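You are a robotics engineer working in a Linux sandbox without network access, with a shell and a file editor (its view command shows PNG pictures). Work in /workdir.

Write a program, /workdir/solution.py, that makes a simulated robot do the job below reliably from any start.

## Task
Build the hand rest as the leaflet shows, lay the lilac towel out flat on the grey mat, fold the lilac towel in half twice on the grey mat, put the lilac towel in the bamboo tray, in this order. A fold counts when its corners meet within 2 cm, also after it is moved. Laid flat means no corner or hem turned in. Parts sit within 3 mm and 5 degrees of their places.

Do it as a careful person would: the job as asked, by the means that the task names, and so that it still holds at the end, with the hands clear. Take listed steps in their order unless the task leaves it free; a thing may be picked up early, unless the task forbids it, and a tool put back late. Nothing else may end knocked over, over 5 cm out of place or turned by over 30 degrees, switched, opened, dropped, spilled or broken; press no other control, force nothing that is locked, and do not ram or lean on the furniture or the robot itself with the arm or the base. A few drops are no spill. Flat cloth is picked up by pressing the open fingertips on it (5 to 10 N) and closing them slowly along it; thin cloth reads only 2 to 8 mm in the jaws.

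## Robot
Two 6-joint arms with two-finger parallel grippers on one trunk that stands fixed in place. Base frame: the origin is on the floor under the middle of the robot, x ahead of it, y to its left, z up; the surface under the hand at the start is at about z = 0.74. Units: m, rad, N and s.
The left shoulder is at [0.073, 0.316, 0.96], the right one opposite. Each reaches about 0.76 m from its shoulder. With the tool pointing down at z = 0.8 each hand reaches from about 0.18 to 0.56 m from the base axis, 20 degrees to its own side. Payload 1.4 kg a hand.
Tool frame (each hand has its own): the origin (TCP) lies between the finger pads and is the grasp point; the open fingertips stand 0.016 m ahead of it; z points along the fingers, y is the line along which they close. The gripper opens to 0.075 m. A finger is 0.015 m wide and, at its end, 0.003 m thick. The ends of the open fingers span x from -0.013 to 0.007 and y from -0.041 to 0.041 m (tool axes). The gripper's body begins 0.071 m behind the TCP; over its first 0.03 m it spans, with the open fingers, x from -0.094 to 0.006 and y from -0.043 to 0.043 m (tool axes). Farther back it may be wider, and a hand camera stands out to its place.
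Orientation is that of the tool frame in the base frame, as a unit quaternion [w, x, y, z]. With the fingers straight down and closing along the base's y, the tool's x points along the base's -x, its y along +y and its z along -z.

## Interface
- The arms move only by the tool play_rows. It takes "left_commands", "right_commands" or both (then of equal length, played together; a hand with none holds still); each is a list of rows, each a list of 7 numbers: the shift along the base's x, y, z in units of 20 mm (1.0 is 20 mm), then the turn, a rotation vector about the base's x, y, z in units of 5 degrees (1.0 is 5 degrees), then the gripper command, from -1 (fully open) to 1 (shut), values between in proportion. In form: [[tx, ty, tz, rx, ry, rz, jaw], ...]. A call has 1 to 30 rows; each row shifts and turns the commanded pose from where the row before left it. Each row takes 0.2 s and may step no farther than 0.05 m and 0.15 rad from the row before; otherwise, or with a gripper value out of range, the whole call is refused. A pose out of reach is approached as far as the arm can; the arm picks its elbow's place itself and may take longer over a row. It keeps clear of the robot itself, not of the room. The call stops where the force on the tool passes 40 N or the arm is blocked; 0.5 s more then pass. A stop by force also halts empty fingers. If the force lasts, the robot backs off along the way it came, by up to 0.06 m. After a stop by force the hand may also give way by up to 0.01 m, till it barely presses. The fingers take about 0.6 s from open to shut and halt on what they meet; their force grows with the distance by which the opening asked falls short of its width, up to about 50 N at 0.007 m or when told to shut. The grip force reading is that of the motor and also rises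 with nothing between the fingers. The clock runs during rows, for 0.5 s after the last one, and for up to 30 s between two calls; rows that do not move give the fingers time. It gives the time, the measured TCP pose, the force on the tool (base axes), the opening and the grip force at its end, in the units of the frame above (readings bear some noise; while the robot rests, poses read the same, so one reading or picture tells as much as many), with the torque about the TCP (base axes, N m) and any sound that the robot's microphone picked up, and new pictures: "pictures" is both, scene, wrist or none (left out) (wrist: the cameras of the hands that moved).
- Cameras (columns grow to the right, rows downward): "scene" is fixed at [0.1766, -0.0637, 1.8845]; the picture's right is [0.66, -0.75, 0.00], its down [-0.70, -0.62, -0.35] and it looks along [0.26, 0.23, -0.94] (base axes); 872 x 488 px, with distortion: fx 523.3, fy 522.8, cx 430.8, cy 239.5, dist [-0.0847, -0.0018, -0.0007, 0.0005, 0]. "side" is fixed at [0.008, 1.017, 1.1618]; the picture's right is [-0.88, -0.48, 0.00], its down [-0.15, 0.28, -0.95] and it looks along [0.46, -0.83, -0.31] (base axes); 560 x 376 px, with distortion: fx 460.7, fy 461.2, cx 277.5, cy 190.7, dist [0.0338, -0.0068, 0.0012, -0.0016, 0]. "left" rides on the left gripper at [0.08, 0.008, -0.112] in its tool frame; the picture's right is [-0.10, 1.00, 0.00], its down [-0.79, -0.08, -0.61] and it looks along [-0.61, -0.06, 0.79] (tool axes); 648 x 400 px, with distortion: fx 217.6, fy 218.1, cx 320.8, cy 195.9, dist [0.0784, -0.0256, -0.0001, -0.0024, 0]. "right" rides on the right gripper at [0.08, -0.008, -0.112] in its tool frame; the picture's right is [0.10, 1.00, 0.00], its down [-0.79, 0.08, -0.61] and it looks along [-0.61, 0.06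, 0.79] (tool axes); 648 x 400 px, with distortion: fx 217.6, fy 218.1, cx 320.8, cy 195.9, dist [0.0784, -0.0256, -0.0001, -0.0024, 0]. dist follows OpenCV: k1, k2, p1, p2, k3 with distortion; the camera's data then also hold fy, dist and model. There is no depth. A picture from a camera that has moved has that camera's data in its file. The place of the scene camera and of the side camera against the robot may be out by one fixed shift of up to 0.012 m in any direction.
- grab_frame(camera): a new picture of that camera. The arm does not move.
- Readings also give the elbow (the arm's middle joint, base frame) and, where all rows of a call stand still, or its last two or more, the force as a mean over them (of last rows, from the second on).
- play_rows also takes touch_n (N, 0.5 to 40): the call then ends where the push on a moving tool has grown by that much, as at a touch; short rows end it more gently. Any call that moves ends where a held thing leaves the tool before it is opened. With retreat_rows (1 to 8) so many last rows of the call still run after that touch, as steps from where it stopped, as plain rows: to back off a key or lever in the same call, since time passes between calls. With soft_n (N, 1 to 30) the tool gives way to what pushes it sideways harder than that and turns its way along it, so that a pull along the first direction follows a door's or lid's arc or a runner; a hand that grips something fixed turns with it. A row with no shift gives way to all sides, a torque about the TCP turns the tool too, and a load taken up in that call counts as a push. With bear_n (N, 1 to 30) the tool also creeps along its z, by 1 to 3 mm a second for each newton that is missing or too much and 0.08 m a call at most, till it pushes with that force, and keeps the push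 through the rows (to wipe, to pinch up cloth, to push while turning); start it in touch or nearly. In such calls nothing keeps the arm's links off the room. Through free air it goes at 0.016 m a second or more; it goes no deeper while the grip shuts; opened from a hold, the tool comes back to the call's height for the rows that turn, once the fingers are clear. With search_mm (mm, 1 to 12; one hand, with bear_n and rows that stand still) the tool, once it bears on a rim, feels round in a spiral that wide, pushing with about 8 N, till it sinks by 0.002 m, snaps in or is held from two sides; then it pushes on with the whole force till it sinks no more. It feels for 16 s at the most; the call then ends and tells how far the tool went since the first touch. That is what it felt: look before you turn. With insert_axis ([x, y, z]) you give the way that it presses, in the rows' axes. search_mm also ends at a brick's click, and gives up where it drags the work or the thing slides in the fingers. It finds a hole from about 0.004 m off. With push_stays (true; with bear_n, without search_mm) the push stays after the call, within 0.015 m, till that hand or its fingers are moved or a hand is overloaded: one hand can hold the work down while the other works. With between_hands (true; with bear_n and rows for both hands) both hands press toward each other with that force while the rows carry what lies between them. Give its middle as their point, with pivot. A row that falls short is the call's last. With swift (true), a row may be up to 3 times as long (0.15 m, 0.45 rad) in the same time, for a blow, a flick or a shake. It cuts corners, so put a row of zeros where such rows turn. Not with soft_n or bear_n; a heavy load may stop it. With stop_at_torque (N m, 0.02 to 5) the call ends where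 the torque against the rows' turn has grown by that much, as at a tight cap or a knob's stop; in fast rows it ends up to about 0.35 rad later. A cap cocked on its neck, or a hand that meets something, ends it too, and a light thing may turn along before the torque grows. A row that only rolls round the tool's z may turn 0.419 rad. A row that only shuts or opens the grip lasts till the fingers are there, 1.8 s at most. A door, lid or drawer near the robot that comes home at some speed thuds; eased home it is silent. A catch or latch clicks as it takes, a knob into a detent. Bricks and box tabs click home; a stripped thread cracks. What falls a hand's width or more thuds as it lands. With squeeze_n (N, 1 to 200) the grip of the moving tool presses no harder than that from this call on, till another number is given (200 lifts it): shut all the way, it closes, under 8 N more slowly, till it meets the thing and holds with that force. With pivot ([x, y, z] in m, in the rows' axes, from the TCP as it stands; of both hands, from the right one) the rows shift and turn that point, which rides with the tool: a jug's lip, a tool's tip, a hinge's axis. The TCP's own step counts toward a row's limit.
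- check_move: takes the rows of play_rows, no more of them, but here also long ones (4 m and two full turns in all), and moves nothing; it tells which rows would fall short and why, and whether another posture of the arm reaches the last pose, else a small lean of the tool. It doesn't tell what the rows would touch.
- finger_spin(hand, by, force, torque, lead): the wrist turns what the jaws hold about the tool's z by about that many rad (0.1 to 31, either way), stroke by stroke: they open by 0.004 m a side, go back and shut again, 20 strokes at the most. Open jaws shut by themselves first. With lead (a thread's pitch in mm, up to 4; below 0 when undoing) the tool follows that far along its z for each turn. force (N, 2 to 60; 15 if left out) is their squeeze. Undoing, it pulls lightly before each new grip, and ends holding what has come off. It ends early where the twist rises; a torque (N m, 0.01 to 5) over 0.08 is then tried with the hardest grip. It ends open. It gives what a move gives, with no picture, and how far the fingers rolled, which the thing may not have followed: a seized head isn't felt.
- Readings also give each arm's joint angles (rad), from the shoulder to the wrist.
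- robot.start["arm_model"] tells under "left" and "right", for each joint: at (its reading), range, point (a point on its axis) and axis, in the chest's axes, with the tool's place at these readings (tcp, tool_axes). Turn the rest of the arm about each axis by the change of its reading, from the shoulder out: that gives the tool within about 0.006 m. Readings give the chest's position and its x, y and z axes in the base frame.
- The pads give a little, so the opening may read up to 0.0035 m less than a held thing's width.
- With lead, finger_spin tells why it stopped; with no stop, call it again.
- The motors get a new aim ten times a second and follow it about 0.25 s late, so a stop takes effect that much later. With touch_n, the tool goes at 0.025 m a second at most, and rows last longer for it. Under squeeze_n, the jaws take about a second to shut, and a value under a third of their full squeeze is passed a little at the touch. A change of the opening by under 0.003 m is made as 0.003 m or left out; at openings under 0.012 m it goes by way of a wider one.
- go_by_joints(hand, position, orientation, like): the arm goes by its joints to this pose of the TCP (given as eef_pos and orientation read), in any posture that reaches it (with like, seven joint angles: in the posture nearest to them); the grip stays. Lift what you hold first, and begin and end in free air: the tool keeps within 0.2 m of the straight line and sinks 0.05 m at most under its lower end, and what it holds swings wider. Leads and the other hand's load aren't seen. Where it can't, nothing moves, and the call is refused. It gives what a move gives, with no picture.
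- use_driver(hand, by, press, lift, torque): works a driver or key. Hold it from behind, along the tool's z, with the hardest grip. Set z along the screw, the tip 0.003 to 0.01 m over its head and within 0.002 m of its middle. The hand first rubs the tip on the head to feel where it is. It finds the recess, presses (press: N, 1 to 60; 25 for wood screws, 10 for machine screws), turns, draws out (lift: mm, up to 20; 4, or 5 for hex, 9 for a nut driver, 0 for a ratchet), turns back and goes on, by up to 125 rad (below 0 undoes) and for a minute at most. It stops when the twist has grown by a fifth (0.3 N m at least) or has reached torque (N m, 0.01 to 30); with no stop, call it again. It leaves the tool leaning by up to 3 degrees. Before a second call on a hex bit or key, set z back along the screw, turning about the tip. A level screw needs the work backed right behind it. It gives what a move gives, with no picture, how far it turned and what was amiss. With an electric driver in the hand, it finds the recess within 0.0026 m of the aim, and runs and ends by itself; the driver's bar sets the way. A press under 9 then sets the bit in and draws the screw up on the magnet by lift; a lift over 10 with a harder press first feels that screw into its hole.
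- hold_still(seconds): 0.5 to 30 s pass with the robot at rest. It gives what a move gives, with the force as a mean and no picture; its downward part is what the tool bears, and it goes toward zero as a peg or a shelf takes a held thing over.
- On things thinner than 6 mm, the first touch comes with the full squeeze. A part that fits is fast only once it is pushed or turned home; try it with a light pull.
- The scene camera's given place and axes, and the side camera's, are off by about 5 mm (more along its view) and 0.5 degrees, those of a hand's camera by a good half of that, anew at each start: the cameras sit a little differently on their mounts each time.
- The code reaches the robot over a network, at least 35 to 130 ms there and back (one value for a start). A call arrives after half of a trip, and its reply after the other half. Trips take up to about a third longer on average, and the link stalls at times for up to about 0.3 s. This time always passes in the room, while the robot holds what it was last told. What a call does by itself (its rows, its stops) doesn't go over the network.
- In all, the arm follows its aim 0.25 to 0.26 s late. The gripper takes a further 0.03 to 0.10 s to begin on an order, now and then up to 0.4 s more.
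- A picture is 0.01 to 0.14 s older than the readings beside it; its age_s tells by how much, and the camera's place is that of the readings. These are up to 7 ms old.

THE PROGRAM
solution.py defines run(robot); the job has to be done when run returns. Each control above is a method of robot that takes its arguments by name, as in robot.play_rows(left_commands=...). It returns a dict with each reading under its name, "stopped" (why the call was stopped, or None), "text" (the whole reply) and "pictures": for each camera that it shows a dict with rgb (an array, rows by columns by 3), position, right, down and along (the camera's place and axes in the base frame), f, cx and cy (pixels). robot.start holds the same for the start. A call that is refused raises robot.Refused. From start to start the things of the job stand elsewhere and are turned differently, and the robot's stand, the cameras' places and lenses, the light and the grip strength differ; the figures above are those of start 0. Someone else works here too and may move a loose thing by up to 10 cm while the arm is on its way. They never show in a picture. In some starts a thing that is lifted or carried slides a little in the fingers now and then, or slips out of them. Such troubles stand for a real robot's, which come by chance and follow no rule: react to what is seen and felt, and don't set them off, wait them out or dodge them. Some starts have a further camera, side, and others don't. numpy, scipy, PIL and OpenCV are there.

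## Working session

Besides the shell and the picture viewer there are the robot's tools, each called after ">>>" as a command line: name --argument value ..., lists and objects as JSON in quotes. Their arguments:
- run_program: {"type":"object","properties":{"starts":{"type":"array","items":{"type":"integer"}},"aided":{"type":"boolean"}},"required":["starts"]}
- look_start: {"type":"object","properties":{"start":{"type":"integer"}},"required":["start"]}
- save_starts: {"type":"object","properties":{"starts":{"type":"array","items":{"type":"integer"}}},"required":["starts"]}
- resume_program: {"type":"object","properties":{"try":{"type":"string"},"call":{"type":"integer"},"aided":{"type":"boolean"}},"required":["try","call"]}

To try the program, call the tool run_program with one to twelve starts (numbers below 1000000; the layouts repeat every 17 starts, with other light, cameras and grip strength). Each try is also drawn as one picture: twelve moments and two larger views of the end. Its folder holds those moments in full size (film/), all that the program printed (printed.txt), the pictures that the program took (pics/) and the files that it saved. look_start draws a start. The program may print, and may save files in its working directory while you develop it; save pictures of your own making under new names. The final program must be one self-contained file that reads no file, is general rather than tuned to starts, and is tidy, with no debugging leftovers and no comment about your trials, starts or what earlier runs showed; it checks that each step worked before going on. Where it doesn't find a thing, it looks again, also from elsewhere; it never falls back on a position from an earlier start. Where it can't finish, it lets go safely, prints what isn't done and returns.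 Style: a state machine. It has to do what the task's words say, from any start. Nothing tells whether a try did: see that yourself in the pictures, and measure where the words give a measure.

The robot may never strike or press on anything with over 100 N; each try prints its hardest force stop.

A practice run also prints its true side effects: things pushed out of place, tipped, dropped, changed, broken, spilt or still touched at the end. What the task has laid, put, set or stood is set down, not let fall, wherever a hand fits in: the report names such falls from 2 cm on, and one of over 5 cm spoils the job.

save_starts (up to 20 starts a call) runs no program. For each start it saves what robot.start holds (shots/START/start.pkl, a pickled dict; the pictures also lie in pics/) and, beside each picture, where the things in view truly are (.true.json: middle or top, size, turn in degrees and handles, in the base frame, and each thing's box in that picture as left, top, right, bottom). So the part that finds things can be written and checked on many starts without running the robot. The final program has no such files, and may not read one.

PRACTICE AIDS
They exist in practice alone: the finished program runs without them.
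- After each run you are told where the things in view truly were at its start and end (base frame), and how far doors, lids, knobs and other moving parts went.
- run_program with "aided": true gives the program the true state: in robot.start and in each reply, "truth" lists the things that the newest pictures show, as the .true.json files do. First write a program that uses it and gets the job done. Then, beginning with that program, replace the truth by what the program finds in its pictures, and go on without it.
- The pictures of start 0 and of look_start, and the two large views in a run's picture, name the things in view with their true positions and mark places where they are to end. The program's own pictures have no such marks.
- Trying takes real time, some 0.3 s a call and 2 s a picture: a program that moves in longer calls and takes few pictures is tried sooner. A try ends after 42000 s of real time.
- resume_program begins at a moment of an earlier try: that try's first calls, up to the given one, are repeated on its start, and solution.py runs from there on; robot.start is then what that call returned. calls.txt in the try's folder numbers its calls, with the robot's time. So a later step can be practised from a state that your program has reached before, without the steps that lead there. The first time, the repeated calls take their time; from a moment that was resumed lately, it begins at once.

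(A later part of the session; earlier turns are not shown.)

```bash
cd /workdir && cat src/00_head.py src/30_rig.py src/50_towel_sight.py
```

```text
"""Builds the hand rest, spreads the towel on the mat, folds it twice and lays it in the tray."""

import collections
import contextlib
import functools
import itertools

import cv2
import numpy as np
from scipy import ndimage
from scipy.spatial.transform import Rotation

# Sizes of the things (m).
TABLE_Z = 0.740
MAT_Z = 0.741
MAT_SIZE = (0.400, 0.380)
TOWEL = 0.292
CLOTH_Z = 0.745
FOOT = np.array([0.190, 0.070, 0.018])
HOLES = np.array([[-0.07, 0.0, 0.009], [0.0, 0.0, 0.009], [0.07, 0.0, 0.009]])
HOLE_RADIUS, HOLE_DEPTH = 0.0115, 0.0105
POST = np.array([0.022, 0.022, 0.065])
POST_RADIUS, POST_LENGTH, POST_BEVEL = 0.0102, 0.065, 0.0003
CUSHION, SOCKET_DEPTH = np.array([0.204, 0.056, 0.040]), 0.011
PAD, PAD_ROUNDING = np.array([0.2035, 0.057, 0.022]), 0.0098
REST_HEIGHT = FOOT[2] - HOLE_DEPTH + POST_LENGTH - SOCKET_DEPTH + CUSHION[2]
TRAY, TRAY_WALL, TRAY_Z = np.array([0.210, 0.210, 0.024]), 0.005, 0.745

# The robot (m, rad).
SIDES = ("left", "right")
SIGN = {"left": 1.0, "right": -1.0}
SHOULDER = {side: np.array([0.06, 0.3 * SIGN[side], 0.96]) for side in SIDES}
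SHOULDER_OFFSET, UPPER_ARM, FOREARM, FOREARM_BEND, WRIST = 0.02, 0.264, 0.2523, 0.2402, 0.0741
WRIST_TO_TCP = np.array([0.0442, 0.0, 0.1662])
JOINT_LOW = np.array([-2.5, -1.53, 0.04, -1.535, -1.53, -2.055])
JOINT_HIGH = np.array([2.5, 2.05, 3.05, 1.535, 1.53, 2.055])
STAND = np.array([0.174, 0.46, 0.87])
PARK = np.array([0.13, 0.58, 0.98])
TRAVEL_Z = 0.90
OPEN = 0.075
TIP = 0.016
X, Y, UP = np.eye(3)
BOX_CORNERS = np.array(list(itertools.product((-0.5, 0.5), repeat=3)))


class Trouble(Exception):
    """A step did not work out."""
# ---------------------------------------------------------------------------------------------
# The arms
# ---------------------------------------------------------------------------------------------

# Edges of the open left gripper as its camera sees them (tool frame, mm), clockwise in the picture.
GRIPPER_EDGES = 1e-3 * np.array([
    [-35.0, -61.9, -62.1, 6.4, -62.4, -61.8], [6.4, -60.1, -51.0, 6.2, -45.5, -15.3],
    [6.0, -44.3, -10.6, 5.9, -40.8, 9.2], [-10.5, -37.6, 9.4, -58.4, -37.5, -60.5],
    [-1.8, -17.8, -70.3, -1.8, -0.5, -70.3], [6.1, 7.3, -64.0, 6.1, 24.1, -63.9],
    [-42.8, 37.6, -37.8, -10.7, 37.5, 13.2], [5.8, 40.7, 7.7, 5.7, 44.2, -11.2],
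    [5.8, 45.7, -15.8, 5.6, 58.8, -46.7], [6.3, 61.9, -68.9, -24.8, 62.4, -68.6]]).reshape(-1, 2, 3)
# Corners of a finger from its pad outward, and of the gripper's body (tool frame).
FINGER = 1e-3 * np.array([[6, 0, 16], [-10, 0, 16], [6, 3, 16], [-10, 3, 16], [6, 24, -51], [6, 25, -69],
                          [6, 0, -69], [-70, 0, -69], [-70, 25, -69]])
GRIPPER_BODY = 1e-3 * np.array(list(itertools.product((7, -94), (-45, 45), (-63, -105, -160))))
# The box round the gripper that the robot keeps clear of its own stand.
GRIPPER_HULL = 1e-3 * np.array(list(itertools.product((7, -70), (-63, 63), (16, -70))))

# How far an arm may be from its readings: joint zeros, base shift, base tilt, two link lengths, sag.
ARM_SPREAD = np.r_[np.radians([0.8, 1.5, 1.5, 2.5, 1.5, 2.5]), 0.015, 0.015, 0.004, np.radians([0.8, 1.0]),
                   0.0025, 0.0025, np.radians([0.02, 0.04, 0.15, 0.2])]
SAG = np.radians([0.0, 0.03, 0.04, 0.5, 0.7, 0.0])
MOUNT_SPREAD = np.array([0.003, 0.003, 0.006, 0.005, 0.005, 0.005])


@functools.cache
def hand_shape(opening):
    """Points on the outside of the fingers, the gripper's body and the camera (tool frame)."""
    fingers = [[x, side * (opening / 2 + out * (0.003 + 0.022 * up)), TIP - 0.085 * up]
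               for up in np.linspace(0, 1, 7) for x in np.linspace(-0.011 - 0.058 * up, 0.007, 2 + round(4 * up))
               for side in (-1, 1) for out in (0, 1)]
    rail = itertools.product(np.linspace(-0.094, 0.006, 6), np.linspace(-0.065, 0.065, 7), [-0.071])
    body = itertools.product((-0.094, -0.044, 0.006), np.linspace(-0.05, 0.05, 5), (-0.1, -0.13, -0.16))
    camera = itertools.product((0.065, 0.098), (-0.02, 0.02), (-0.1, -0.125))
    return np.vstack([fingers, list(rail), list(body), list(camera)])


def tip_pose(point, axes):
    """The tool pose that has the fingertips at the point."""
    return Solid(point - TIP * axes[:, 2], axes)


def read_pose(reply, side):
    w, x, y, z = reply[side + "_orientation"]
    return np.array(reply[side + "_eef_pos"], float), Rotation.from_quat([x, y, z, w]).as_matrix()


class Posture:
    """A tool pose as the motors read it; tells where things on the hand truly are."""

    def __init__(self, side, position, axes):
        self.side = side
        self.q = inverse(side, position, axes)[0]
        self.load = gravity_torques(side, self.q)
        self.read = forward(side, self.q)

    def truly(self, errors, position, axes):
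        q = self.q + errors[:6] + self.load * (SAG + np.r_[0.0, errors[13:17], 0.0])
        points, _, tool = arm_frames(self.side, q)
        tcp = points[5] + tool @ WRIST_TO_TCP + errors[11:13] @ unit(np.diff(points[1:4], axis=0))
        tilt = turn([errors[9], errors[10], 0.0])
        tcp = SHOULDER[self.side] + errors[6:9] + tilt @ (tcp - SHOULDER[self.side])
        change = tilt @ tool @ self.read[1].T
        return tcp + change @ (position - self.read[0]), change @ axes


class Hand:
    """One arm: its calibration and its latest readings, as true poses."""

    def __init__(self, rig, side):
        self.rig, self.side = rig, side
        self.errors = np.zeros(len(ARM_SPREAD))
        self.mount = np.zeros(6)
        self.opening = OPEN

    def true_pose(self, position, axes):
        return Posture(self.side, position, axes).truly(self.errors, position, axes)

    def read_for(self, position, axes):
        """The reading at which the tool truly has this pose."""
        guess = position, axes
        for _ in range(3):
            there = self.true_pose(*guess)
            guess = guess[0] + position - there[0], axes @ there[1].T @ guess[1]
        return guess

    @property
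    def pose(self):
        return Solid(*self.true_pose(*read_pose(self.rig.reply, self.side)))

    @property
    def position(self):
        return self.pose[0]

    @property
    def axes(self):
        return self.pose[1]

    @property
    def fingertips(self):
        position, axes = self.pose
        return position + TIP * axes[:, 2]

    @property
    def width(self):
        return float(self.rig.reply[self.side + "_width"])

    @property
    def holds(self):
        return self.opening == 0.0 and self.width > 0.0001

    def reaches(self, position, axes, margin=0.1, room=0.0):
        """Whether the arm gets to this pose within its joints' ranges and clear of the robot's own stand."""
        position = position - self.errors[6:9]
        q, span = inverse(self.side, position, axes)
        q -= self.errors[:6]
        if span > 0.502 or np.any(q < JOINT_LOW + margin) or np.any(q > JOINT_HIGH - margin):
            return False
        hull, points = position + GRIPPER_HULL @ axes.T, position + hand_shape(0.05) @ axes.T
        in_stand = np.all(np.c_[hull[:, 0], np.abs(hull[:, 1]), hull[:, 2]] < STAND + room, axis=1)
        return not in_stand.any() and np.linalg.norm((points - SHOULDER[self.side])[:, :2], axis=1).min() > 0.08

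    def leant(self, tips, axes, tilt):
        """The tool pose with the fingertips at a point, leant outward from these axes."""
        return tip_pose(tips, turn(-tilt * bearing(azimuth(self.side, tips) + np.pi / 2)) @ axes)

    def least_tilt(self, tips, axes):
        """How far the fingers must point outward (or inward, below zero) from these axes to reach the point."""
        return next((tilt for tilt in sorted(np.arange(-0.45, 1.3, 0.025), key=abs)
                     if self.reaches(*self.leant(tips, axes, tilt), room=0.014)), np.inf)

    def route(self, points, orientations):
        """Poses with the fingertips at the points, each leant outward as far as it and its neighbours need."""
        tilts = np.array([self.least_tilt(*step) for step in zip(points, orientations)])
        if np.inf in tilts:
            raise Trouble("the way is out of the %s hand's reach" % self.side)
        tilts = np.where(tilts < -0.01, tilts, ndimage.maximum_filter1d(tilts, 3))
        return [self.leant(*step) for step in zip(points, orientations, tilts)]

    def corrected(self, view, reply):
        """A picture of this hand's camera with its true pose, and with the gripper blanked out."""
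        position, axes = read_pose(reply, self.side)
        view = view.nudged(self.mount)
        hidden = np.zeros(view.hidden.shape, np.uint8)
        finger = FINGER + reply[self.side + "_width"] / 2 * Y
        for part in (finger, finger * [1, -1, 1], GRIPPER_BODY):
            pixels = np.clip(view.pixels(position + part @ axes.T), -2000, 2000)
            cv2.fillConvexPoly(hidden, cv2.convexHull(pixels.round().astype(np.int32)), 1)
        view = view.standing(*Posture(self.side, position, axes).truly(self.errors, view.position, view.axes))
        view.hidden = grown(hidden, 3)
        return view

    def look(self):
        return self.corrected(self.rig.grab(self.side), self.rig.reply)

    def move(self, position, axes=None, **options):
        """Goes there in a straight line."""
        return self.rig.follow({self.side: [(position, self.axes if axes is None else axes)]}, **options)

    def settle(self, position, axes, within=0.0008):
        """Goes there and takes up what the soft joints leave over."""
        for _ in range(4):
            stopped = self.move(position, axes, speed=0.12, rest=1)
            if stopped or norm(self.position - position) < within:
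                return stopped
        return None

    def over(self, position, axes):
        """The way up from a pose to where the hand clears everything, drawn in as far as the arm's reach asks."""
        way = [(position, axes)]
        for z in np.linspace(position[2], TRAVEL_Z, 4)[1:] if position[2] < TRAVEL_Z - 0.01 else []:
            position = at_height(position, z)
            while not self.reaches(position, axes, 0.05) and norm((position - SHOULDER[self.side])[:2]) > 0.36:
                position = position - 0.005 * bearing(azimuth(self.side, position))
            way.append((position, axes))
        return way

    def way_to(self, position, axes):
        """Up, across and down to the pose."""
        up, down = self.over(*self.pose), self.over(position, axes)[::-1]
        return up[1:] + self.swing(*down[0], up[-1]) + down[1:]

    def travel(self, position, axes):
        if self.rig.follow({self.side: self.way_to(position, axes)}):
            raise Trouble("the %s hand was stopped on its way" % self.side)

    def swing(self, position, axes, start=None):
        """The way there that turns each joint evenly."""
        start, end = inverse(self.side, *(start or self.pose))[0], inverse(self.side, position, axes)[0]
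        count = 1 + int(np.abs(end - start).max() / 0.25)
        return [forward(self.side, start + (end - start) * k / count) for k in range(1, count)] + [(position, axes)]

    def grip(self, opening, rows=1, **options):
        """Takes the jaws to this opening over so many rows."""
        steps = np.linspace(max(self.opening, self.width) if opening < self.opening else self.width, opening, rows + 1)
        self.opening = opening
        return self.rig.play({self.side: [row_for(0 * X, 0 * X, w) for w in steps[1:]]}, **options)


def row_for(shift, spin, opening):
    """One row of play_rows from a shift (m), a rotation vector (rad) and the jaws' opening (m)."""
    return np.r_[shift / 0.02, spin / np.radians(5), np.clip(1 - 2 * opening / OPEN, -1, 1)].tolist()


class Rig:
    """The robot, moved and seen through its calibration."""

    def __init__(self, robot):
        self.robot, self.reply = robot, robot.start
        self.hands = {side: Hand(self, side) for side in SIDES}
        self.left, self.right = self.hands["left"], self.hands["right"]
        self.scene_change = np.zeros(6)
        self.greys = {}

    def grab(self, camera):
        view = View.of(self.robot.grab_frame(camera=camera)["pictures"][camera])
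        view.grey = self.greys.get(camera)
        return view

    def scene(self):
        return self.grab("scene").nudged(self.scene_change)

    def play(self, rows, **options):
        """Plays rows for one hand or both; gives the reason if that stopped early."""
        count = len(next(iter(rows.values())))
        size = int(np.ceil(count / np.ceil(count / 30)))
        for first in range(0, count, size):
            part = {side + "_commands": some[first:first + size] for side, some in rows.items()}
            self.reply = self.robot.play_rows(**part, **options)
            if self.reply["stopped"]:
                return self.reply["stopped"]
            if "out of reach" in self.reply["text"]:
                return "out of reach"
        return None

    def follow(self, routes, speed=0.22, rest=0, **options):
        """Moves the hands together through their lists of poses, then rests for some rows."""
        legs = max(len(route) for route in routes.values())
        now = {side: read_pose(self.reply, side) for side in routes}
        rows = {side: [] for side in routes}
        for leg in range(legs):
            steps = {}
            for side, route in routes.items():
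                goal = self.hands[side].read_for(*route[min(leg, len(route) - 1)])
                steps[side] = goal[0] - now[side][0], turn_between(now[side][1], goal[1])
                now[side] = goal
            count = 1 + int(max(max(norm(shift) / (0.2 * speed), norm(spin) / 0.14) for shift, spin in steps.values()))
            for side, (shift, spin) in steps.items():
                rows[side] += [row_for(shift / count, spin / count, self.hands[side].opening)] * count
        for side in routes:
            rows[side] += [row_for(0 * X, 0 * X, self.hands[side].opening)] * rest
        return self.play(rows, **options)

    def park(self, *hands):
        """Swings the hands up and out to their sides, clear of the table and of the scene camera's view."""
        for _ in range(3):
            places = {hand: (PARK * [1, SIGN[hand.side], 1], tool_axes(1.3 * SIGN[hand.side]))
                      for hand in hands or self.hands.values()}
            routes = {hand.side: hand.way_to(*place) for hand, place in places.items()
                      if norm(hand.position - place[0]) > 0.04}
            if not routes or not self.follow(routes):
                return
# ---------------------------------------------------------------------------------------------
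# Seeing the towel and the tray
# ---------------------------------------------------------------------------------------------

Corner = collections.namedtuple("Corner", "tip inward angle score place")


class Outline:
    """The towel's outline on the table, run through anticlockwise in even steps."""

    STEP = 0.002

    def __init__(self, chart, mask, unknown, z):
        contour = max(cv2.findContours(mask.astype(np.uint8), cv2.RETR_EXTERNAL, cv2.CHAIN_APPROX_NONE)[0], key=len)
        cells = contour[::-1 if cv2.contourArea(contour, True) < 0 else 1, 0]
        points = ndimage.gaussian_filter1d(chart.place(cells), 1.5, axis=0, mode="wrap")
        run = np.r_[0.0, np.cumsum(np.linalg.norm(np.diff(points, axis=0), axis=1))]
        even = np.arange(0, run[-1], self.STEP)
        self.points = np.stack([np.interp(even, run, points[:, 0]), np.interp(even, run, points[:, 1]),
                                np.full(len(even), z)], 1)
        self.seen = np.interp(even, run, grown(unknown, 3)[cells[:, 1], cells[:, 0]]) == 0
        self.area = cv2.contourArea(self.points[:, :2].astype(np.float32))
        self.middle = at_height(chart.points[mask].mean(0), z)

    @classmethod
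    def find(cls, view, chart, z=CLOTH_Z):
        """The largest lilac patch in this part of the picture, or None."""
        tint = tints(view)
        drawn, shown = chart.drawn(view, z, np.dstack([tint[..., :2].min(2), tint[..., 0] - tint[..., 1], tint[..., 2]]))
        lilac, reddish, bright = np.moveaxis(drawn, 2, 0)
        likely = shown & (lilac > 0.1) & (reddish < 0.25) & (bright > -0.5)
        core = largest(grown(likely, -0.004 / chart.cell))
        if core.sum() * chart.cell ** 2 < 6e-4:
            return None
        mask = shown & (lilac > 0.55 * np.median(lilac[core])) & (reddish < 0.3)
        mask &= bright > np.median(bright[core]) - 1.0
        mask = grown(grown(ndimage.binary_fill_holes(mask), -1), 1)
        labels = ndimage.label(mask)[0]
        unknown = ~shown
        unknown[[0, -1]] = unknown[:, [0, -1]] = True
        return cls(chart, labels == np.bincount(labels[core]).argmax(), unknown, z)

    def corner_at(self, index, span):
        """How the outline would be read as two straight hems that meet here."""
        lines, crooked = [], 0.0
        for sign in (1, -1):
            some = (index + sign * np.arange(3, round(span / self.STEP))) % len(self.points)
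            some = some[np.cumprod(self.seen[some]) > 0]
            if len(some) < 7:
                return None
            middle = self.points[some].mean(0)
            _, spread, axes = np.linalg.svd(self.points[some] - middle, full_matrices=False)
            lines.append((middle, axes[0] * np.sign(axes[0] @ (middle - self.points[index]))))
            crooked += spread[1] / np.sqrt(len(some))
        (ahead, onward), (behind, backward) = lines
        angle = np.arctan2(np.cross(onward, backward)[2], onward @ backward)
        if not 0.5 < angle < 2.4:
            return None
        tip = crossing(ahead, onward, behind, backward)
        blunt = np.linalg.norm(self.points - tip, axis=1).min()
        misfit = ((angle - np.pi / 2) / 0.4) ** 2 + (blunt / 0.008) ** 2 + (crooked / 0.002) ** 2
        inward = unit(onward + backward)
        return Corner(tip + inward * max(0.0, blunt - 0.003), inward, angle, 1 / (1 + misfit), index)

    def corners(self, span=0.04):
        """The pointed places of the outline in their order, each scored as a corner of the cloth."""
        ahead, behind = (unit(np.roll(self.points, shift, 0) - self.points) for shift in (-7, 7))
        bend = np.pi - np.arctan2(np.cross(ahead, behind)[:, 2], (ahead * behind).sum(1)) % (2 * np.pi)
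        peaks = np.flatnonzero((bend == ndimage.maximum_filter1d(bend, 21, mode="wrap")) & (bend > 0.55) & self.seen)
        return [corner for corner in (self.corner_at(index, span) for index in peaks) if corner]

    def outermost(self, inward, near=None):
        """The place of the outline that stands out farthest against this direction, as a blunt corner."""
        away = 0.0 if near is None else np.linalg.norm(self.points - near, axis=1) > 0.03
        index = np.argmin(self.points @ inward + away)
        return Corner(self.points[index], inward, np.pi, 0.08, index)

    def tips(self):
        """The corners, and the blunt places that stand out between them."""
        tips = self.corners()
        for blunt in (self.outermost(bearing(angle)) for angle in np.arange(0, 2 * np.pi, np.pi / 8)):
            if all(norm(blunt.tip - other.tip) > 0.04 for other in tips):
                ahead, behind = self.points[(blunt.place + np.array([15, -15])) % len(self.points)]
                tips.append(blunt._replace(inward=np.cross(UP, unit(ahead - behind))))
        return tips

    def between(self, first, second):
        """The length of the outline from one corner on to another."""
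        return (second.place - first.place) % len(self.points) * self.STEP

    def frame(self):
        """The four-sided figure that fits the outline: near right, far right, far left and near left corner."""
        box = cv2.boxPoints(cv2.minAreaRect(self.points[:, :2].astype(np.float32)))
        box = np.array(sorted((at_height(point, self.middle[2]) for point in box),
                              key=lambda point: heading(point - at_height(box.mean(0), 0))))
        sides = []
        for start, end in zip(box, np.roll(box, -1, 0)):
            local = Solid.level((start + end) / 2, heading(end - start))
            along, inward, _ = local.own(self.points).T
            near = (np.abs(along) < 0.4 * norm(end - start)) & (inward < 0.03)
            slope, offset = np.polyfit(along[near], inward[near], 1) if near.sum() > 15 else (0.0, 0.0)
            sides.append((local.points(offset * Y), local.axes @ unit([1.0, slope, 0.0])))
        return np.array([crossing(*sides[k - 1], *sides[k]) for k in range(4)])

    def is_rectangle(self, depth, width, within):
        """Whether the towel lies as a rectangle of this size, squarely before the robot."""
        frame = self.frame()
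        sides = np.linalg.norm(frame - np.roll(frame, -1, 0), axis=1)
        strays = [abs(cv2.pointPolygonTest(frame[:, :2].astype(np.float32), point[:2].tolist(), True))
                  for point in self.points]
        LOG("rectangle", sides, np.max(strays), heading(frame[1] - frame[0]))
        return (np.all(np.abs(sides - [depth, width] * 2) < within) and max(strays) < within
                and abs(heading(frame[1] + frame[2] - frame[0] - frame[3])) < 0.25)

    def frame_corners(self):
        frame = self.frame()
        return [Corner(point, unit(unit(before - point) + unit(after - point)), np.pi / 2, 1.0, 0)
                for before, point, after in zip(np.roll(frame, 1, 0), frame, np.roll(frame, -1, 0))]

    def edge_near(self, edge, length):
        """The middle of the straight edge of this length that lies about there; None if there is none."""
        local = Solid.level(edge.tip, heading(edge.inward))
        inward, along, _ = local.own(self.points[self.seen]).T
        side = (np.abs(along) < 0.35 * length) & (np.abs(inward) < 0.025)
        if side.sum() < 20:
            return None
        slope, offset = np.polyfit(along[side], inward[side], 1)
        ends = [along[(np.abs(inward - offset - 0.028) < 0.016) & (np.abs(along - end) < 0.03)]
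                for end in (length / 2, -length / 2)]
        if min(map(len, ends)) < 5:
            return None
        middle = np.mean([np.median(end) for end in ends])
        return edge._replace(tip=local.points([offset + slope * middle, middle, 0.0]),
                             inward=local.axes @ unit([1.0, -slope, 0.0]))

    def corner_near(self, corner):
        """The square corner that takes in the layers which lie about there; None if they lie elsewhere."""
        local = Solid.level(corner.tip, heading(corner.inward) - np.pi / 4)
        own = local.own(self.points[self.seen])
        near = own[np.abs(own).max(1) < 0.055]
        outermost = np.percentile(near, 15, axis=0) if len(near) > 20 else None
        return None if outermost is None or norm(outermost) > 0.03 else corner._replace(tip=local.points(outermost))

    def beyond(self, solid, size):
        """How far the outline stands out over a level rectangle."""
        return float((np.abs(solid.own(self.points)[:, :2]) - np.array(size[:2]) / 2).max())


def find_tray(view, mat):
    """The bamboo tray, which is redder than the table round it; None if it doesn't show."""
    chart = Chart(mat[:2] + [-0.22, -0.65], mat[:2] + [0.42, 0.0], 0.003)
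    red, blue, _ = np.moveaxis(chart.drawn(view, TABLE_Z + TRAY[2] - 0.004, tints(view))[0], 2, 0)
    wood, on_mat = blue < -0.2, chart.under(flat_outline(MAT_SIZE, mat, 0.02)[0])
    if not wood.any():
        return None
    redder = np.where(wood, ramp(red - np.median(red[wood]), 0.015, 0.085), 0.25 * ~on_mat)
    score, middle, yaw = chart.best_rectangle(redder, TRAY - 0.004, 0.018, np.radians(np.arange(-44, 46, 2)))
    LOG("tray", score, middle, yaw)
    return Solid.level(at_height(middle, TABLE_Z + TRAY[2] / 2), yaw) if score > 0.35 else None


def drop_before(mat):
    """The space before the mat, where the table ends, as a box."""
    return Solid.level(placed([-MAT_SIZE[0] / 2 - 0.124, 0.0, -0.05], mat), mat[3]), np.array([0.2, 2.0, 0.1])


def rim_of(tray):
    """The tray's four walls as boxes."""
    walls = [tray.spun(k * np.pi / 2) for k in range(4)]
    return [(Solid(wall.points((TRAY[0] - TRAY_WALL) / 2 * X), wall.axes), np.r_[TRAY_WALL, TRAY[1:]]) for wall in walls]
```

```bash
cd /workdir && cat dev/s_h.py dev/s_s.py dev/s_t.py dev/t_d.py; cat dev/x.py | head -30; nproc
```

```text
from vis import *
import re
# fold 2: corners relative to the near right one, before, held, after, in the tray
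def parse(l): return np.array([[int(x) for x in m.split()] for m in re.findall(r'\(([-\d ]+)\)',l)])
for d in sorted(sum((glob.glob(f'/workdir/runs/{a}_start*') for a in sys.argv[1:]),[]),key=lambda d:(d.split('/')[-1][:3],int(d.split('start')[1]))):
    L=open(d+'/log.txt').read().split('\n'); st=None; order=None; last=None; out=''; act=None
    f=lambda v:'%3d%4d'%tuple(v[:2])
    for i,l in enumerate(L):
        if l.startswith('== '):
            st=l.split()[1]
            if st=='first_fold':
                c=last; m=c.mean(0); order=[int(np.argmax((c-m)[:,:2]@v)) for v in ([-1,1],[1,1],[1,-1],[-1,-1])]
            if st=='second_fold' and order:
                c=last[order]; out+=f"\n{d[-11:].replace('start','').strip('/'):7s}L{f(c[1]-c[0])} R{f(c[2]-c[3])}"
            if st in('first_fold','second_fold','put_away','spread_towel'): act=st; done=False
            if st=='spread_towel': order=None
        if l.startswith('     T open'):
            last=c=parse(l); tag=L[i-1].split()[1]
            if order is None or done: continue
            c=c[order]; G=max(norm((a-b)[:2]) for a in c for b in c)
            S=lambda ks:' '.join(f(c[k]-c[3])+',' for k in ks)
            if act=='second_fold' and tag=='folded': out+=f" |h {S((1,0))} {L[i-1].split()[3]} {L[i-1].split()[-1]}"
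            if act in('second_fold','put_away') and tag=='area': out+=f" |{act[0]} {S((2,1,0))} G{G:.0f}"; done=True
    print(out,end='')
from vis import *
import re
def parse(l): return np.array([[int(x) for x in m.split()] for m in re.findall(r'\(([-\d ]+)\)',l)])
rows=[]
for d in sorted(sum((glob.glob(f'/workdir/runs/{a}_start*') for a in sys.argv[1:]),[])):
    L=open(d+'/log.txt').read().split('\n'); st=None
    for i,l in enumerate(L):
        if l.startswith('== '): st=l.split()[1]
        if st=='first_fold' and ' pinched ' in l and ' l p' in l and ' r p' in l: pin=parse(l); pT=parse(L[i+1])
        if st=='first_fold' and ' off ' in l: off=parse(l)
        if st=='first_fold' and ' folded ' in l:
            P=parse(l); H=parse(L[i+1]); op=L[i+1].split()[2]
            j=next(j for j in range(i+2,len(L)) if L[j].startswith('     T open')); A=parse(L[j]); J=[];D=[];T=[]
            for s,side in enumerate(SIDES):
                o=np.argsort(-H[:,1]*SIGN[side])[:2]; t,b=o[np.argsort(-H[o,2])]; J.append((A[t]-H[t])[0]); D.append((A[t]-A[b])[:2]); T.append(t)
            sp=lambda p:norm(p[0]-p[1])
            rows.append((min(J),f"{d[-11:].replace('start','').strip('/'):7s} jump{J[0]:4d}{J[1]:4d} span {sp(pin):.0f} {sp(P)-sp(pin):3.0f} tips {sp(pT[T]):.0f} {sp(H[T]):.0f} offy {off[1][1]-off[0][1]:3d} x{off[0][0]:3d}{off[1][0]:3d} open {op} z {P[0][2]} T-B {D[0]} {D[1]}"))
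for r in sorted(rows): print(r[1])
import sys,glob,re
for d in sorted(glob.glob(f'/workdir/runs/{sys.argv[1]}_start*'),key=lambda d:int(d.split('start')[1])):
    L=open(d+'/log.txt').read().split('\n'); out=[]; st=None; ws=[]
    for i,l in enumerate(L):
        if l.startswith('== '):
            st=l.split()[1]; call=l.split()[3]; t=l.split()[4]
            a={'move_cushion_aside':'C','place_foot':'F','stand_post':'S','fit_post':'p','fit_cushion':'c','first_fold':'F1','second_fold':'F2','put_away':'TRAY','check_tray':'CHECK','calibrate_arms':'k'}.get(st)
            if a: out.append(a)
        elif re.match(r'\[\d+\] (drag|ridge) ',l): out.append(l.split()[1])
        elif re.match(r'\[\d+\] hang ',l): out.append('hang')
        elif 'pinched' in l and st=='put_away' and 'w=' in l: out.append('w'+l.split('w=')[1])
        elif re.match(r'   s\d+ area',l):
            n=L[i+1]; m=re.search(r'open ([\d.]+)',n); g=re.search(r'gaps \[(.*)\]',n); x=f"@{call}:{m.group(1) if m else l.split()[2]}"
            if g:
                g=sorted(map(int,g.group(1).split(','))); x+=f'g{g[-1] if g[-1]<120 else g[1]}'
            out.append(x)
        elif l and l[0] not in ' [' : out.append('!('+l.split(': ')[-1][:44]+')')
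    o=[]
    for x in out:
        k=re.sub(r'@\d+','',x)
        if x.startswith('!') and x in o: x='!'
        o.append(x)
    print(d.split('_')[-1][5:],t,' '.join(o)[:int(sys.argv[2]) if len(sys.argv)>2 else 520])
from vis import *
# raw crops round the true corner nearest to the camera axis: COLS HALF files
ims=[]
for f in sys.argv[3:]:
    v,tw,mat,tmat=load(f); c=placed(np.array(tw['own_corners'])-tmat[:3],mat)
    k=np.argmin(np.linalg.norm((c-v.position)[:,:2],axis=1)); near=c[np.linalg.norm(c-c[k],axis=1)<0.07]
    h=int(sys.argv[2]); W=300; kk=W/(2*h); cc=v.pixels(near.mean(0))-[0,h*0.3]; M=np.array([[kk,0,-kk*(cc[0]-h)],[0,kk,-kk*(cc[1]-h)]])
    im=cv2.warpAffine(v.image[:,:,::-1],M,(W,W),flags=cv2.INTER_CUBIC).clip(0,255); g=np.log(0.5)/np.log(max(im.mean(),20)/255); im=np.ascontiguousarray((255*(im/255)**min(g,1)).astype(np.uint8))
    for j,p in enumerate(near[np.argsort(near[:,2])]): cv2.circle(im,tuple((M@np.r_[v.pixels(p),1]).round().astype(int).tolist()),3,[(0,255,0),(0,255,255),(255,255,0),(0,0,255)][j],1)
    cv2.putText(im,f.split('/')[1][1:].replace('start','')+' '+os.path.basename(f)[1:4],(3,14),0,0.45,(0,255,0),1); ims.append(im)
sheet(ims,int(sys.argv[1]))
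DevJob.MOST_TRIES=dict(Job.MOST_TRIES,spread_towel=0,unfold_towel=0,put_away=0,second_fold=0,first_fold=1,survey_parts=16)
_c=carry
def carry(rig,ways,speed=0.15):
    for a,b in ((0,2),(2,4),(4,6),(6,8)):
        _c(rig,{h:(w[0][a:b],w[1][a:b]) for h,w in ways.items()},speed); rig.note('mid')
2
```

```bash
cd /workdir && python3 dev/s_s.py 074 077 | cut -c1-120; python3 dev/s_h.py 074 076; cat dev/vis.py; cat b.sh
```

```text
074_27  jump -67 -42 span 266  -9 tips 266 252 offy  15 x  7  7 open 0.42 z 757 T-B [-53  -5] [-21   0]
074_18  jump -12 -42 span 260   2 tips 265 266 offy   8 x  1  7 open 0.47 z 756 T-B [  3 -12] [-24 -10]
074_23  jump -30 -11 span 269  -2 tips 275 267 offy   2 x  7  3 open 0.48 z 756 T-B [-16 -12] [ 2 -6]
074_19  jump -28  -8 span 264  -7 tips 268 261 offy   3 x  5  1 open 0.48 z 760 T-B [-17 -11] [ 2 -2]
074_28  jump -11 -21 span 256   7 tips 260 262 offy   3 x  0  7 open 0.48 z 757 T-B [-10 -14] [ -1 -10]
074_22  jump -13  -6 span 267  -9 tips 269 258 offy   1 x -2  1 open 0.47 z 755 T-B [-4 -7] [ 2 -3]
074_20  jump -12  -8 span 265   1 tips 268 265 offy   1 x  2  0 open 0.49 z 757 T-B [-5 -7] [-2 -1]
077_27  jump  -8 -12 span 266   8 tips 268 270 offy  -2 x  0  0 open 0.49 z 757 T-B [ -3 -10] [ 0 -6]
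074_31  jump -11 -10 span 259   4 tips 270 269 offy  -1 x  1  0 open 0.5 z 757 T-B [-5 -9] [  1 -10]
074_32  jump -11  -7 span 257   5 tips 266 262 offy   3 x  1  1 open 0.49 z 758 T-B [ -6 -10] [  6 -13]
074_25  jump -10  -1 span 260   1 tips 267 262 offy   1 x  1  0 open 0.48 z 757 T-B [ -3 -10] [ 8 -9]
074_30  jump  -9  -7 span 264   2 tips 269 265 offy   0 x  0  2 open 0.49 z 756 T-B [-4 -8] [ 4 -4]

074_18 L  3 -12 R-24 -10 |h  -6  -6, -10   5, l w=4.2 |s -25  -8,  -6  -8, -11   4, G26 |p -16 -19,  -3 -19, -13  -5, G25
074_19 L-17 -11 R  2  -2 |h  16 -16,  63  32, l w=3.9 |s   6 -10,  14 -21,  39 -12, G41 |p  -7 -21,  -6 -28,   2 -20, G29
074_20 L -5  -7 R -2  -1 |h   7   1,  24  24, l w=3.8 |s  -1   1,   5  -9,  18   5, G19 |p   5 -13,   9 -23,  11  -4, G25
074_22 L -4  -7 R  2  -3 |h   7   1,  19   6, l w=4.2 |s   0  -6,   6  -3,  13   3, G16 |p   1 -21,  -5 -15,   0  -8, G21
074_23 L-16 -12 R  2  -6 |h   9  -6,  39  14, l w=4.1 |s   2  -7,   4  -8,  25  -1, G25 |p -13 -14, -15 -12,  -7  -1, G19
074_25 L -3 -10 R  8  -9 |h  13  -6,  28  10, l w=3.8 |s   9 -12,  10  -8,  21   0, G21 |p   1 -19,   2 -24,   5 -19, G24
074_27 L-53  -5 R-21   0 |s -21   0, -42 289,  11 294, G296
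074_27 L-53  -5 R-21   0 |s -21   0, -42 289,  11 294, G296
074_28 L-10 -14 R -1 -10 |h  14  -9,  28   7, l w=4.1 |s  -1 -10,  11 -11,  28  -8, G29 |p -14  -2,  -6  -5,   4   1, G18
074_30 L -4  -8 R  4  -4 |h  11 -13,  14   1, l w=3.8 |s   4   0,   8 -17,  12  -3, G19 |p  -6 -15,  -9 -30, -11 -15, G31
074_31 L -5  -9 R  1 -10 |h  16 -16,  21   3, l w=4.2 |s   2  -3,  10 -16,  18  -5, G19 |p -16   1, -16 -12, -13  -3, G20
074_32 L -6 -10 R  6 -13 |h   9 -10,  16   2, l w=4.0 |s   5  -5,   7 -14,  13   1, G16 |p  -9 -14,  -9 -24, -11  -7, G26import sys; sys.path.insert(0,'/workdir')
from lib import *
import pickle,glob,os
np.set_printoptions(precision=3,suppress=True,linewidth=200)
def load(f):
    t=pickle.load(open(f,'rb')); img,pos,ax,lens,hid,tw,mat,tmat=t[:8]
    v=View(img.astype(np.float32),pos,ax,lens,np.unpackbits(hid)[:img.shape[0]*img.shape[1]].reshape(img.shape[:2])>0,t[8] if len(t)>8 else None)
    return v,tw,mat,tmat
def show(v,ch,o,W,z=0.745,marks=(),tag=''):
    d,sh=ch.drawn(v,z); d[~sh]*=0.4; k=W/max(ch.shape)
    g=np.log(0.45)/np.log(d.mean()/255); im=cv2.resize((255*(d/255)**min(g,1)).astype(np.uint8)[:,:,::-1].transpose(1,0,2)[::-1,::-1].copy(),None,fx=k,fy=k)
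    P=lambda p:tuple(int(round(x)) for x in ((np.array(ch.shape)-0.5-ch.cells(p)[::-1])*k-0.5))
    if o:
        for p in o.points[::2]: cv2.circle(im,P(p),0,(0,255,255),1)
        for c in o.corners():
            cv2.line(im,P(c.tip),P(c.tip+0.02*c.inward),(0,0,255),1); cv2.putText(im,f'{c.score*100:.0f}',P(c.tip-0.012*c.inward),0,0.45,(0,0,255),1)
    for p in marks: cv2.circle(im,P(p),4,(0,255,0),1)
    out=np.zeros((W,W,3),np.uint8); out[:im.shape[0],:im.shape[1]]=im[:W,:W]; cv2.putText(out,tag,(3,14),0,0.45,(0,255,0),1); return out
def sheet(ims,cols):
    while len(ims)%cols: ims.append(ims[0]*0)
    cv2.imwrite('/workdir/my/a.png',np.vstack([np.hstack(ims[i:i+cols]) for i in range(0,len(ims),cols)]))
def loadT(f):
    v,tw,mat,tmat=load(f); T=pickle.load(open(f,'rb'))[9]; mine=lambda p:placed(np.array(p)-tmat[:3],mat)
    P={n:Solid.level(mine(T[n]['centre']),np.radians(T[n]['yaw'])+mat[3]) for n in ('hand rest foot','wrist cushion') if n in T}
    P['posts']=[Solid.level(mine(t['centre'])) for t in T['posts'] if t['tilt']<20]; P['lying']=[mine(t['centre']) for t in T['posts'] if t['tilt']>=20]
    return v,P,mat
def overlay(v,pts,centre,half,W,tag=''):
    k=W/(2*half); c=np.array(centre).round(); M=np.array([[k,0,-k*(c[0]-half)],[0,k,-k*(c[1]-half)]])
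    im=cv2.warpAffine(v.image[:,:,::-1],M,(W,W),flags=cv2.INTER_CUBIC).clip(0,255); g=np.log(0.45)/np.log(max(im.mean(),20)/255); im=(255*(im/255)**min(g,1)).astype(np.uint8)
    for p in pts:
        px=v.pixels(p)
        for q in px[v.shows(px)]: cv2.circle(im,tuple((M@np.r_[q,1]*16).round().astype(int).tolist()),14,(255,0,0),-1,cv2.LINE_AA,4)
    im=np.ascontiguousarray(im[::-1,::-1]); cv2.putText(im,tag,(3,14),0,0.45,(0,255,0),1); return im
#!/bin/bash
cd /workdir; cat dev/j.py dev/x.py > dev/_t.py; ./build.sh dev/_t.py
```

```bash
cd /workdir && ls runs/074_start17 | grep survey | tail -22 | tr '\n' ' '; grep -v "^     T" runs/074_start17/log.txt | tail -50 | cut -c1-200 | head -24; sed -n 1,266p src/45_parts_sight.py | grep -n "def \|^class "
```

```text
s017_survey_parts_scene.pkl s017_survey_parts_scene.png s018_survey_parts_scene.pkl s018_survey_parts_scene.png s019_survey_parts_scene.pkl s019_survey_parts_scene.png s020_survey_parts_scene.pkl s020_survey_parts_scene.png s021_survey_parts_scene.pkl s021_survey_parts_scene.png s022_survey_parts_scene.pkl s022_survey_parts_scene.png s023_survey_parts_scene.pkl s023_survey_parts_scene.png s024_survey_parts_scene.pkl s024_survey_parts_scene.png s025_survey_parts_scene.pkl s025_survey_parts_scene.png s026_survey_parts_scene.pkl s026_survey_parts_scene.png s027_survey_parts_scene.pkl s027_survey_parts_scene.png [147] pressed s15 l p=(310 571 787) w=20.7
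== survey_parts call 149 t=198.1 real=257
[151] trouble s16
survey parts: not all parts of the hand rest show
== recover call 151 t=200.6 real=262
== survey_parts call 151 t=200.6 real=262
[152] trouble s17
survey parts: not all parts of the hand rest show
== recover call 152 t=200.6 real=264
== survey_parts call 152 t=200.6 real=264
[153] trouble s18
survey parts: not all parts of the hand rest show
== recover call 153 t=200.6 real=267
== survey_parts call 153 t=200.6 real=267
[154] trouble s19
survey parts: not all parts of the hand rest show
== recover call 154 t=200.6 real=269
== survey_parts call 154 t=200.6 real=269
[155] trouble s20
survey parts: not all parts of the hand rest show
== recover call 155 t=200.6 real=272
== survey_parts call 155 t=200.6 real=272
[156] trouble s21
survey parts: not all parts of the hand rest show
5:def mat_colour(views, mat):
12:def tints(view, sigma=1.0):
18:def ramp(values, low, high):
22:def colours(view):
32:def box_outline(view, solid, size, rounding):
43:def arc(angles):
47:def rim_outline(view, foot, hole):
53:def post_outline(view, post):
74:def fit_solid(outlines, guess, spread, reaches, least_rise):
79:def fit_about(fit, view, guess):
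87:def fit_foot(view, guess, spread, reaches):
90:    def outlines(foot):
99:def fit_post(view, guess, spread=ON_TABLE, reaches=(9, 4, 2), on_wood=True):
104:def fit_cushion(view, guess, spread, reaches):
108:    def outlines(cushion):
115:def silhouette(view, points):
122:def post_pixels(view, post):
127:def box_pixels(view, solid, size):
131:def seated_post(foot, hole):
135:def seated_cushion(foot):
139:def standing_post(place, level=TABLE_Z):
143:def lying_post(place, yaw, level=TABLE_Z):
147:def stands(post):
151:def post_guesses(view, chart, gold, level=TABLE_Z):
160:def post_near(view, guess, others):
172:class Bench:
177:    def __init__(self, view, mat, before=None):
191:    def drawn(self, colour, z):
194:    def find_table(self):
201:    def find_cushion(self, z):
208:    def find_foot(self):
217:    def is_filled(self, hole):
225:    def find_posts(self):
244:    def resting(self, post):
251:    def seated(self):
254:    def obstacles(self, *without):
259:    def room(self, *gone):
```

```bash
cd /workdir && sed -n 172,266p src/45_parts_sight.py; grep -n "== \|     T" runs/074_start17/log.txt | sed -n 1,26p | cut -c1-190; python3 - <<'E'
import cv2
im=cv2.imread('/workdir/runs/074_start17/s018_survey_parts_scene.png'); cv2.imwrite('/workdir/my/a.png',im)
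E
```

```text
class Bench:
    """The table and the hand rest's parts as the scene camera shows them.

    Once the foot has all of its posts, the cushion may be up on them and hide them: the rest is then topped."""

    def __init__(self, view, mat, before=None):
        self.view, self.mat, self.colours = view, mat, colours(view)
        self.chart = Chart(mat[:2] + [-0.3, -0.25], mat[:2] + [0.245, 0.75], 0.003)
        self.find_table()
        seat = seated_cushion(before.foot).middle if before and all(before.filled) else None
        self.cushion = None if seat is None else self.find_cushion(seat[2])
        self.topped = self.cushion is not None and norm(self.cushion.middle - seat) < 0.025
        if self.topped:
            self.foot, self.filled, self.posts = before.foot, before.filled, []
        else:
            self.cushion, self.foot = self.find_cushion(TABLE_Z + CUSHION[2] / 2), self.find_foot()
            self.filled = [self.foot is not None and self.is_filled(hole) for hole in HOLES]
            self.posts = self.find_posts()

    def drawn(self, colour, z):
        return self.chart.drawn(self.view, z, self.colours[colour])[0]

    def find_table(self):
        local = (self.chart.points - self.mat[:2]) @ turn(self.mat[3] * UP)[:2, :2]
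        self.off_mat = np.linalg.norm(np.maximum(np.abs(local) - np.array(MAT_SIZE) / 2, 0), axis=2)
        self.bare = (self.drawn("wood", TABLE_Z) > 0.5) | (self.off_mat < 0.008)
        self.bare = grown(grown(self.bare, 1), -1) & self.chart.drawn(self.view, TABLE_Z)[1]
        self.table = grown(self.chart.under(self.chart.points[largest(grown(self.bare, -4))]), 4)

    def find_cushion(self, z):
        pink = self.drawn("pink", z + (CUSHION[2] - PAD[2]) / 2)
        score, middle, yaw = self.chart.best_rectangle(pink, PAD, 0.02, np.arange(0, np.pi, 0.06))
        if score < 0.45:
            return None
        return fit_cushion(self.view, Solid.level(at_height(middle, z), yaw), ON_TABLE, (4, 2))[0]

    def find_foot(self):
        z = TABLE_Z + FOOT[2]
        white = self.drawn("white", z)
        solid = np.maximum(white, ndimage.binary_fill_holes(white > 0.5))
        score, middle, yaw = self.chart.best_rectangle(solid, FOOT, 0.02, np.arange(0, np.pi, 0.06))
        if score < 0.55:
            return None
        return fit_foot(self.view, Solid.level(at_height(middle, TABLE_Z + FOOT[2] / 2), yaw), ON_TABLE, (4, 2))[0]

    def is_filled(self, hole):
        post = seated_post(self.foot, hole)
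        shaft = self.view.pixels(post.points(np.linspace(-0.015, 0.03, 8)[:, None] * UP))
        floor = self.view.pixels(self.foot.points(hole))
        return bool(sample(self.colours["white"], shaft).mean() < 0.3
                    and sample(self.colours["gold"], shaft).mean() > 0.25
                    and sample(self.colours["black"], floor[None])[0] < 0.9)

    def find_posts(self):
        """The posts that are not in the foot."""
        gold, posts = self.colours["gold"].copy(), []
        for post in self.seated():
            gold *= ~grown(post_pixels(self.view, post), 2)
        if self.cushion:
            gold *= ~grown(box_pixels(self.view, self.cushion, CUSHION), 2)
        edge = cv2.convexHull(self.chart.points[self.table].astype(np.float32))[:, 0]
        gold *= silhouette(self.view, [at_height(point, TABLE_Z + z) for point in edge for z in (0.0, 0.03)])
        for _ in range(len(HOLES) - sum(self.filled)):
            guesses = post_guesses(self.view, self.chart, gold)
            masks = [post_pixels(self.view, post) for post in guesses]
            scores = [gold[mask].sum() / (mask.sum() + gold[grown(mask, 6) & ~mask].sum()) for mask in masks]
            post = guesses[int(scores[1] > scores[0] + 0.05)]
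            if max(scores) > 0.25:
                posts.append(self.resting(post))
                gold *= ~grown(post_pixels(self.view, post), 2)
        return posts

    def resting(self, post):
        """A post that seems to be inside the foot is on top of it, nearer to the camera."""
        if self.foot is None or np.any(np.abs(self.foot.own(post.middle)[:2]) > FOOT[:2] / 2 + 0.005):
            return post
        ray = self.view.position - post.middle
        return Solid(post.middle + ray * FOOT[2] / ray[2], post.axes)

    def seated(self):
        return [seated_post(self.foot, hole) for hole, filled in zip(HOLES, self.filled) if filled]

    def obstacles(self, *without):
        """The parts as boxes, but for these."""
        boxes = [(self.foot, FOOT), (self.cushion, CUSHION)] + [(post, POST) for post in self.posts + self.seated()]
        return [(solid, size) for solid, size in boxes if solid and not any(solid is other for other in without)]

    def room(self, *gone):
        """How far each cell is from the table's edge and from everything on it but these boxes."""
        free = self.bare.copy()
        for solid, size in gone:
            free |= self.chart.drawn(self.view, TABLE_Z, grown(box_pixels(self.view, solid, size), 3))[0] > 0.5
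        for solid, size in self.obstacles(*[solid for solid, _ in gone]):
            free &= ~self.chart.under(solid.points(BOX_CORNERS * size))
        return self.chart.cell * ndimage.distance_transform_edt(np.pad(self.table & free, 1))[1:-1, 1:-1]
1:== find_the_mat call 0 t=0.0 real=0
2:== calibrate_arms call 2 t=4.3 real=5
5:== survey_parts call 44 t=66.0 real=75
7:     T st foot(507 336 750)y-159t1 cushion(505 475 760)y-3t0 (282 417 772)t0 (311 326 772)t0 (294 466 772)t0
8:== place_foot call 45 t=66.0 real=83
12:     T st foot(507 336 750)y-159t1 cushion(505 475 760)y-3t0 (282 417 772)t0 (311 326 772)t0 (294 466 772)t0
14:     T st foot(371 613 805)y-144t1 cushion(505 475 760)y-3t0 (282 417 772)t0 (311 326 772)t0 (294 466 772)t0
15:== survey_parts call 64 t=93.5 real=114
17:     T st foot(370 610 749)y-145t0 cushion(505 475 760)y-3t0 (282 417 772)t0 (311 326 772)t0 (294 466 772)t0
18:== fit_post call 66 t=95.9 real=118
21:     T st foot(370 610 749)y-145t0 cushion(505 475 760)y-3t0 (282 417 772)t0 (311 326 772)t0 (294 466 773)t0
26:     T st foot(370 610 749)y-145t0 cushion(505 475 760)y-3t0 (282 417 772)t0 (311 326 772)t0 (430 649 800)t0
29:     T st foot(370 610 749)y-145t0 cushion(505 475 760)y-3t0 (282 417 772)t0 (311 326 772)t0 (427 650 780)t0
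30:== survey_parts call 94 t=130.4 real=164
32:     T st foot(370 610 749)y-145t0 cushion(505 475 760)y-3t0 (282 417 772)t0 (311 326 772)t0 (427 650 780)t0
33:== fit_post call 96 t=133.4 real=168
36:     T st foot(370 610 749)y-145t0 cushion(505 475 760)y-3t0 (283 417 773)t0 (311 326 772)t0 (427 650 780)t0
41:     T st foot(370 610 749)y-145t0 cushion(505 475 760)y-3t0 (370 610 800)t1 (311 326 772)t0 (427 650 780)t0
44:     T st foot(370 610 749)y-145t0 cushion(505 475 760)y-3t0 (370 611 780)t0 (311 326 772)t0 (427 650 779)t0
45:== survey_parts call 122 t=164.7 real=210
47:     T st foot(370 610 749)y-145t0 cushion(505 475 760)y-3t0 (370 610 780)t0 (311 326 772)t0 (427 650 780)t0
48:== fit_post call 124 t=167.1 real=214
51:     T st foot(370 610 749)y-145t0 cushion(505 475 760)y-3t0 (370 610 780)t0 (312 326 773)t0 (427 650 780)t0
56:     T st foot(370 610 749)y-145t0 cushion(505 475 760)y-3t0 (370 610 780)t0 (314 568 799)t0 (427 650 780)t0
59:     T st foot(370 610 749)y-145t0 cushion(505 475 760)y-3t0 (370 610 780)t0 (313 570 780)t0 (427 650 780)t0
60:== survey_parts call 149 t=198.1 real=257
```

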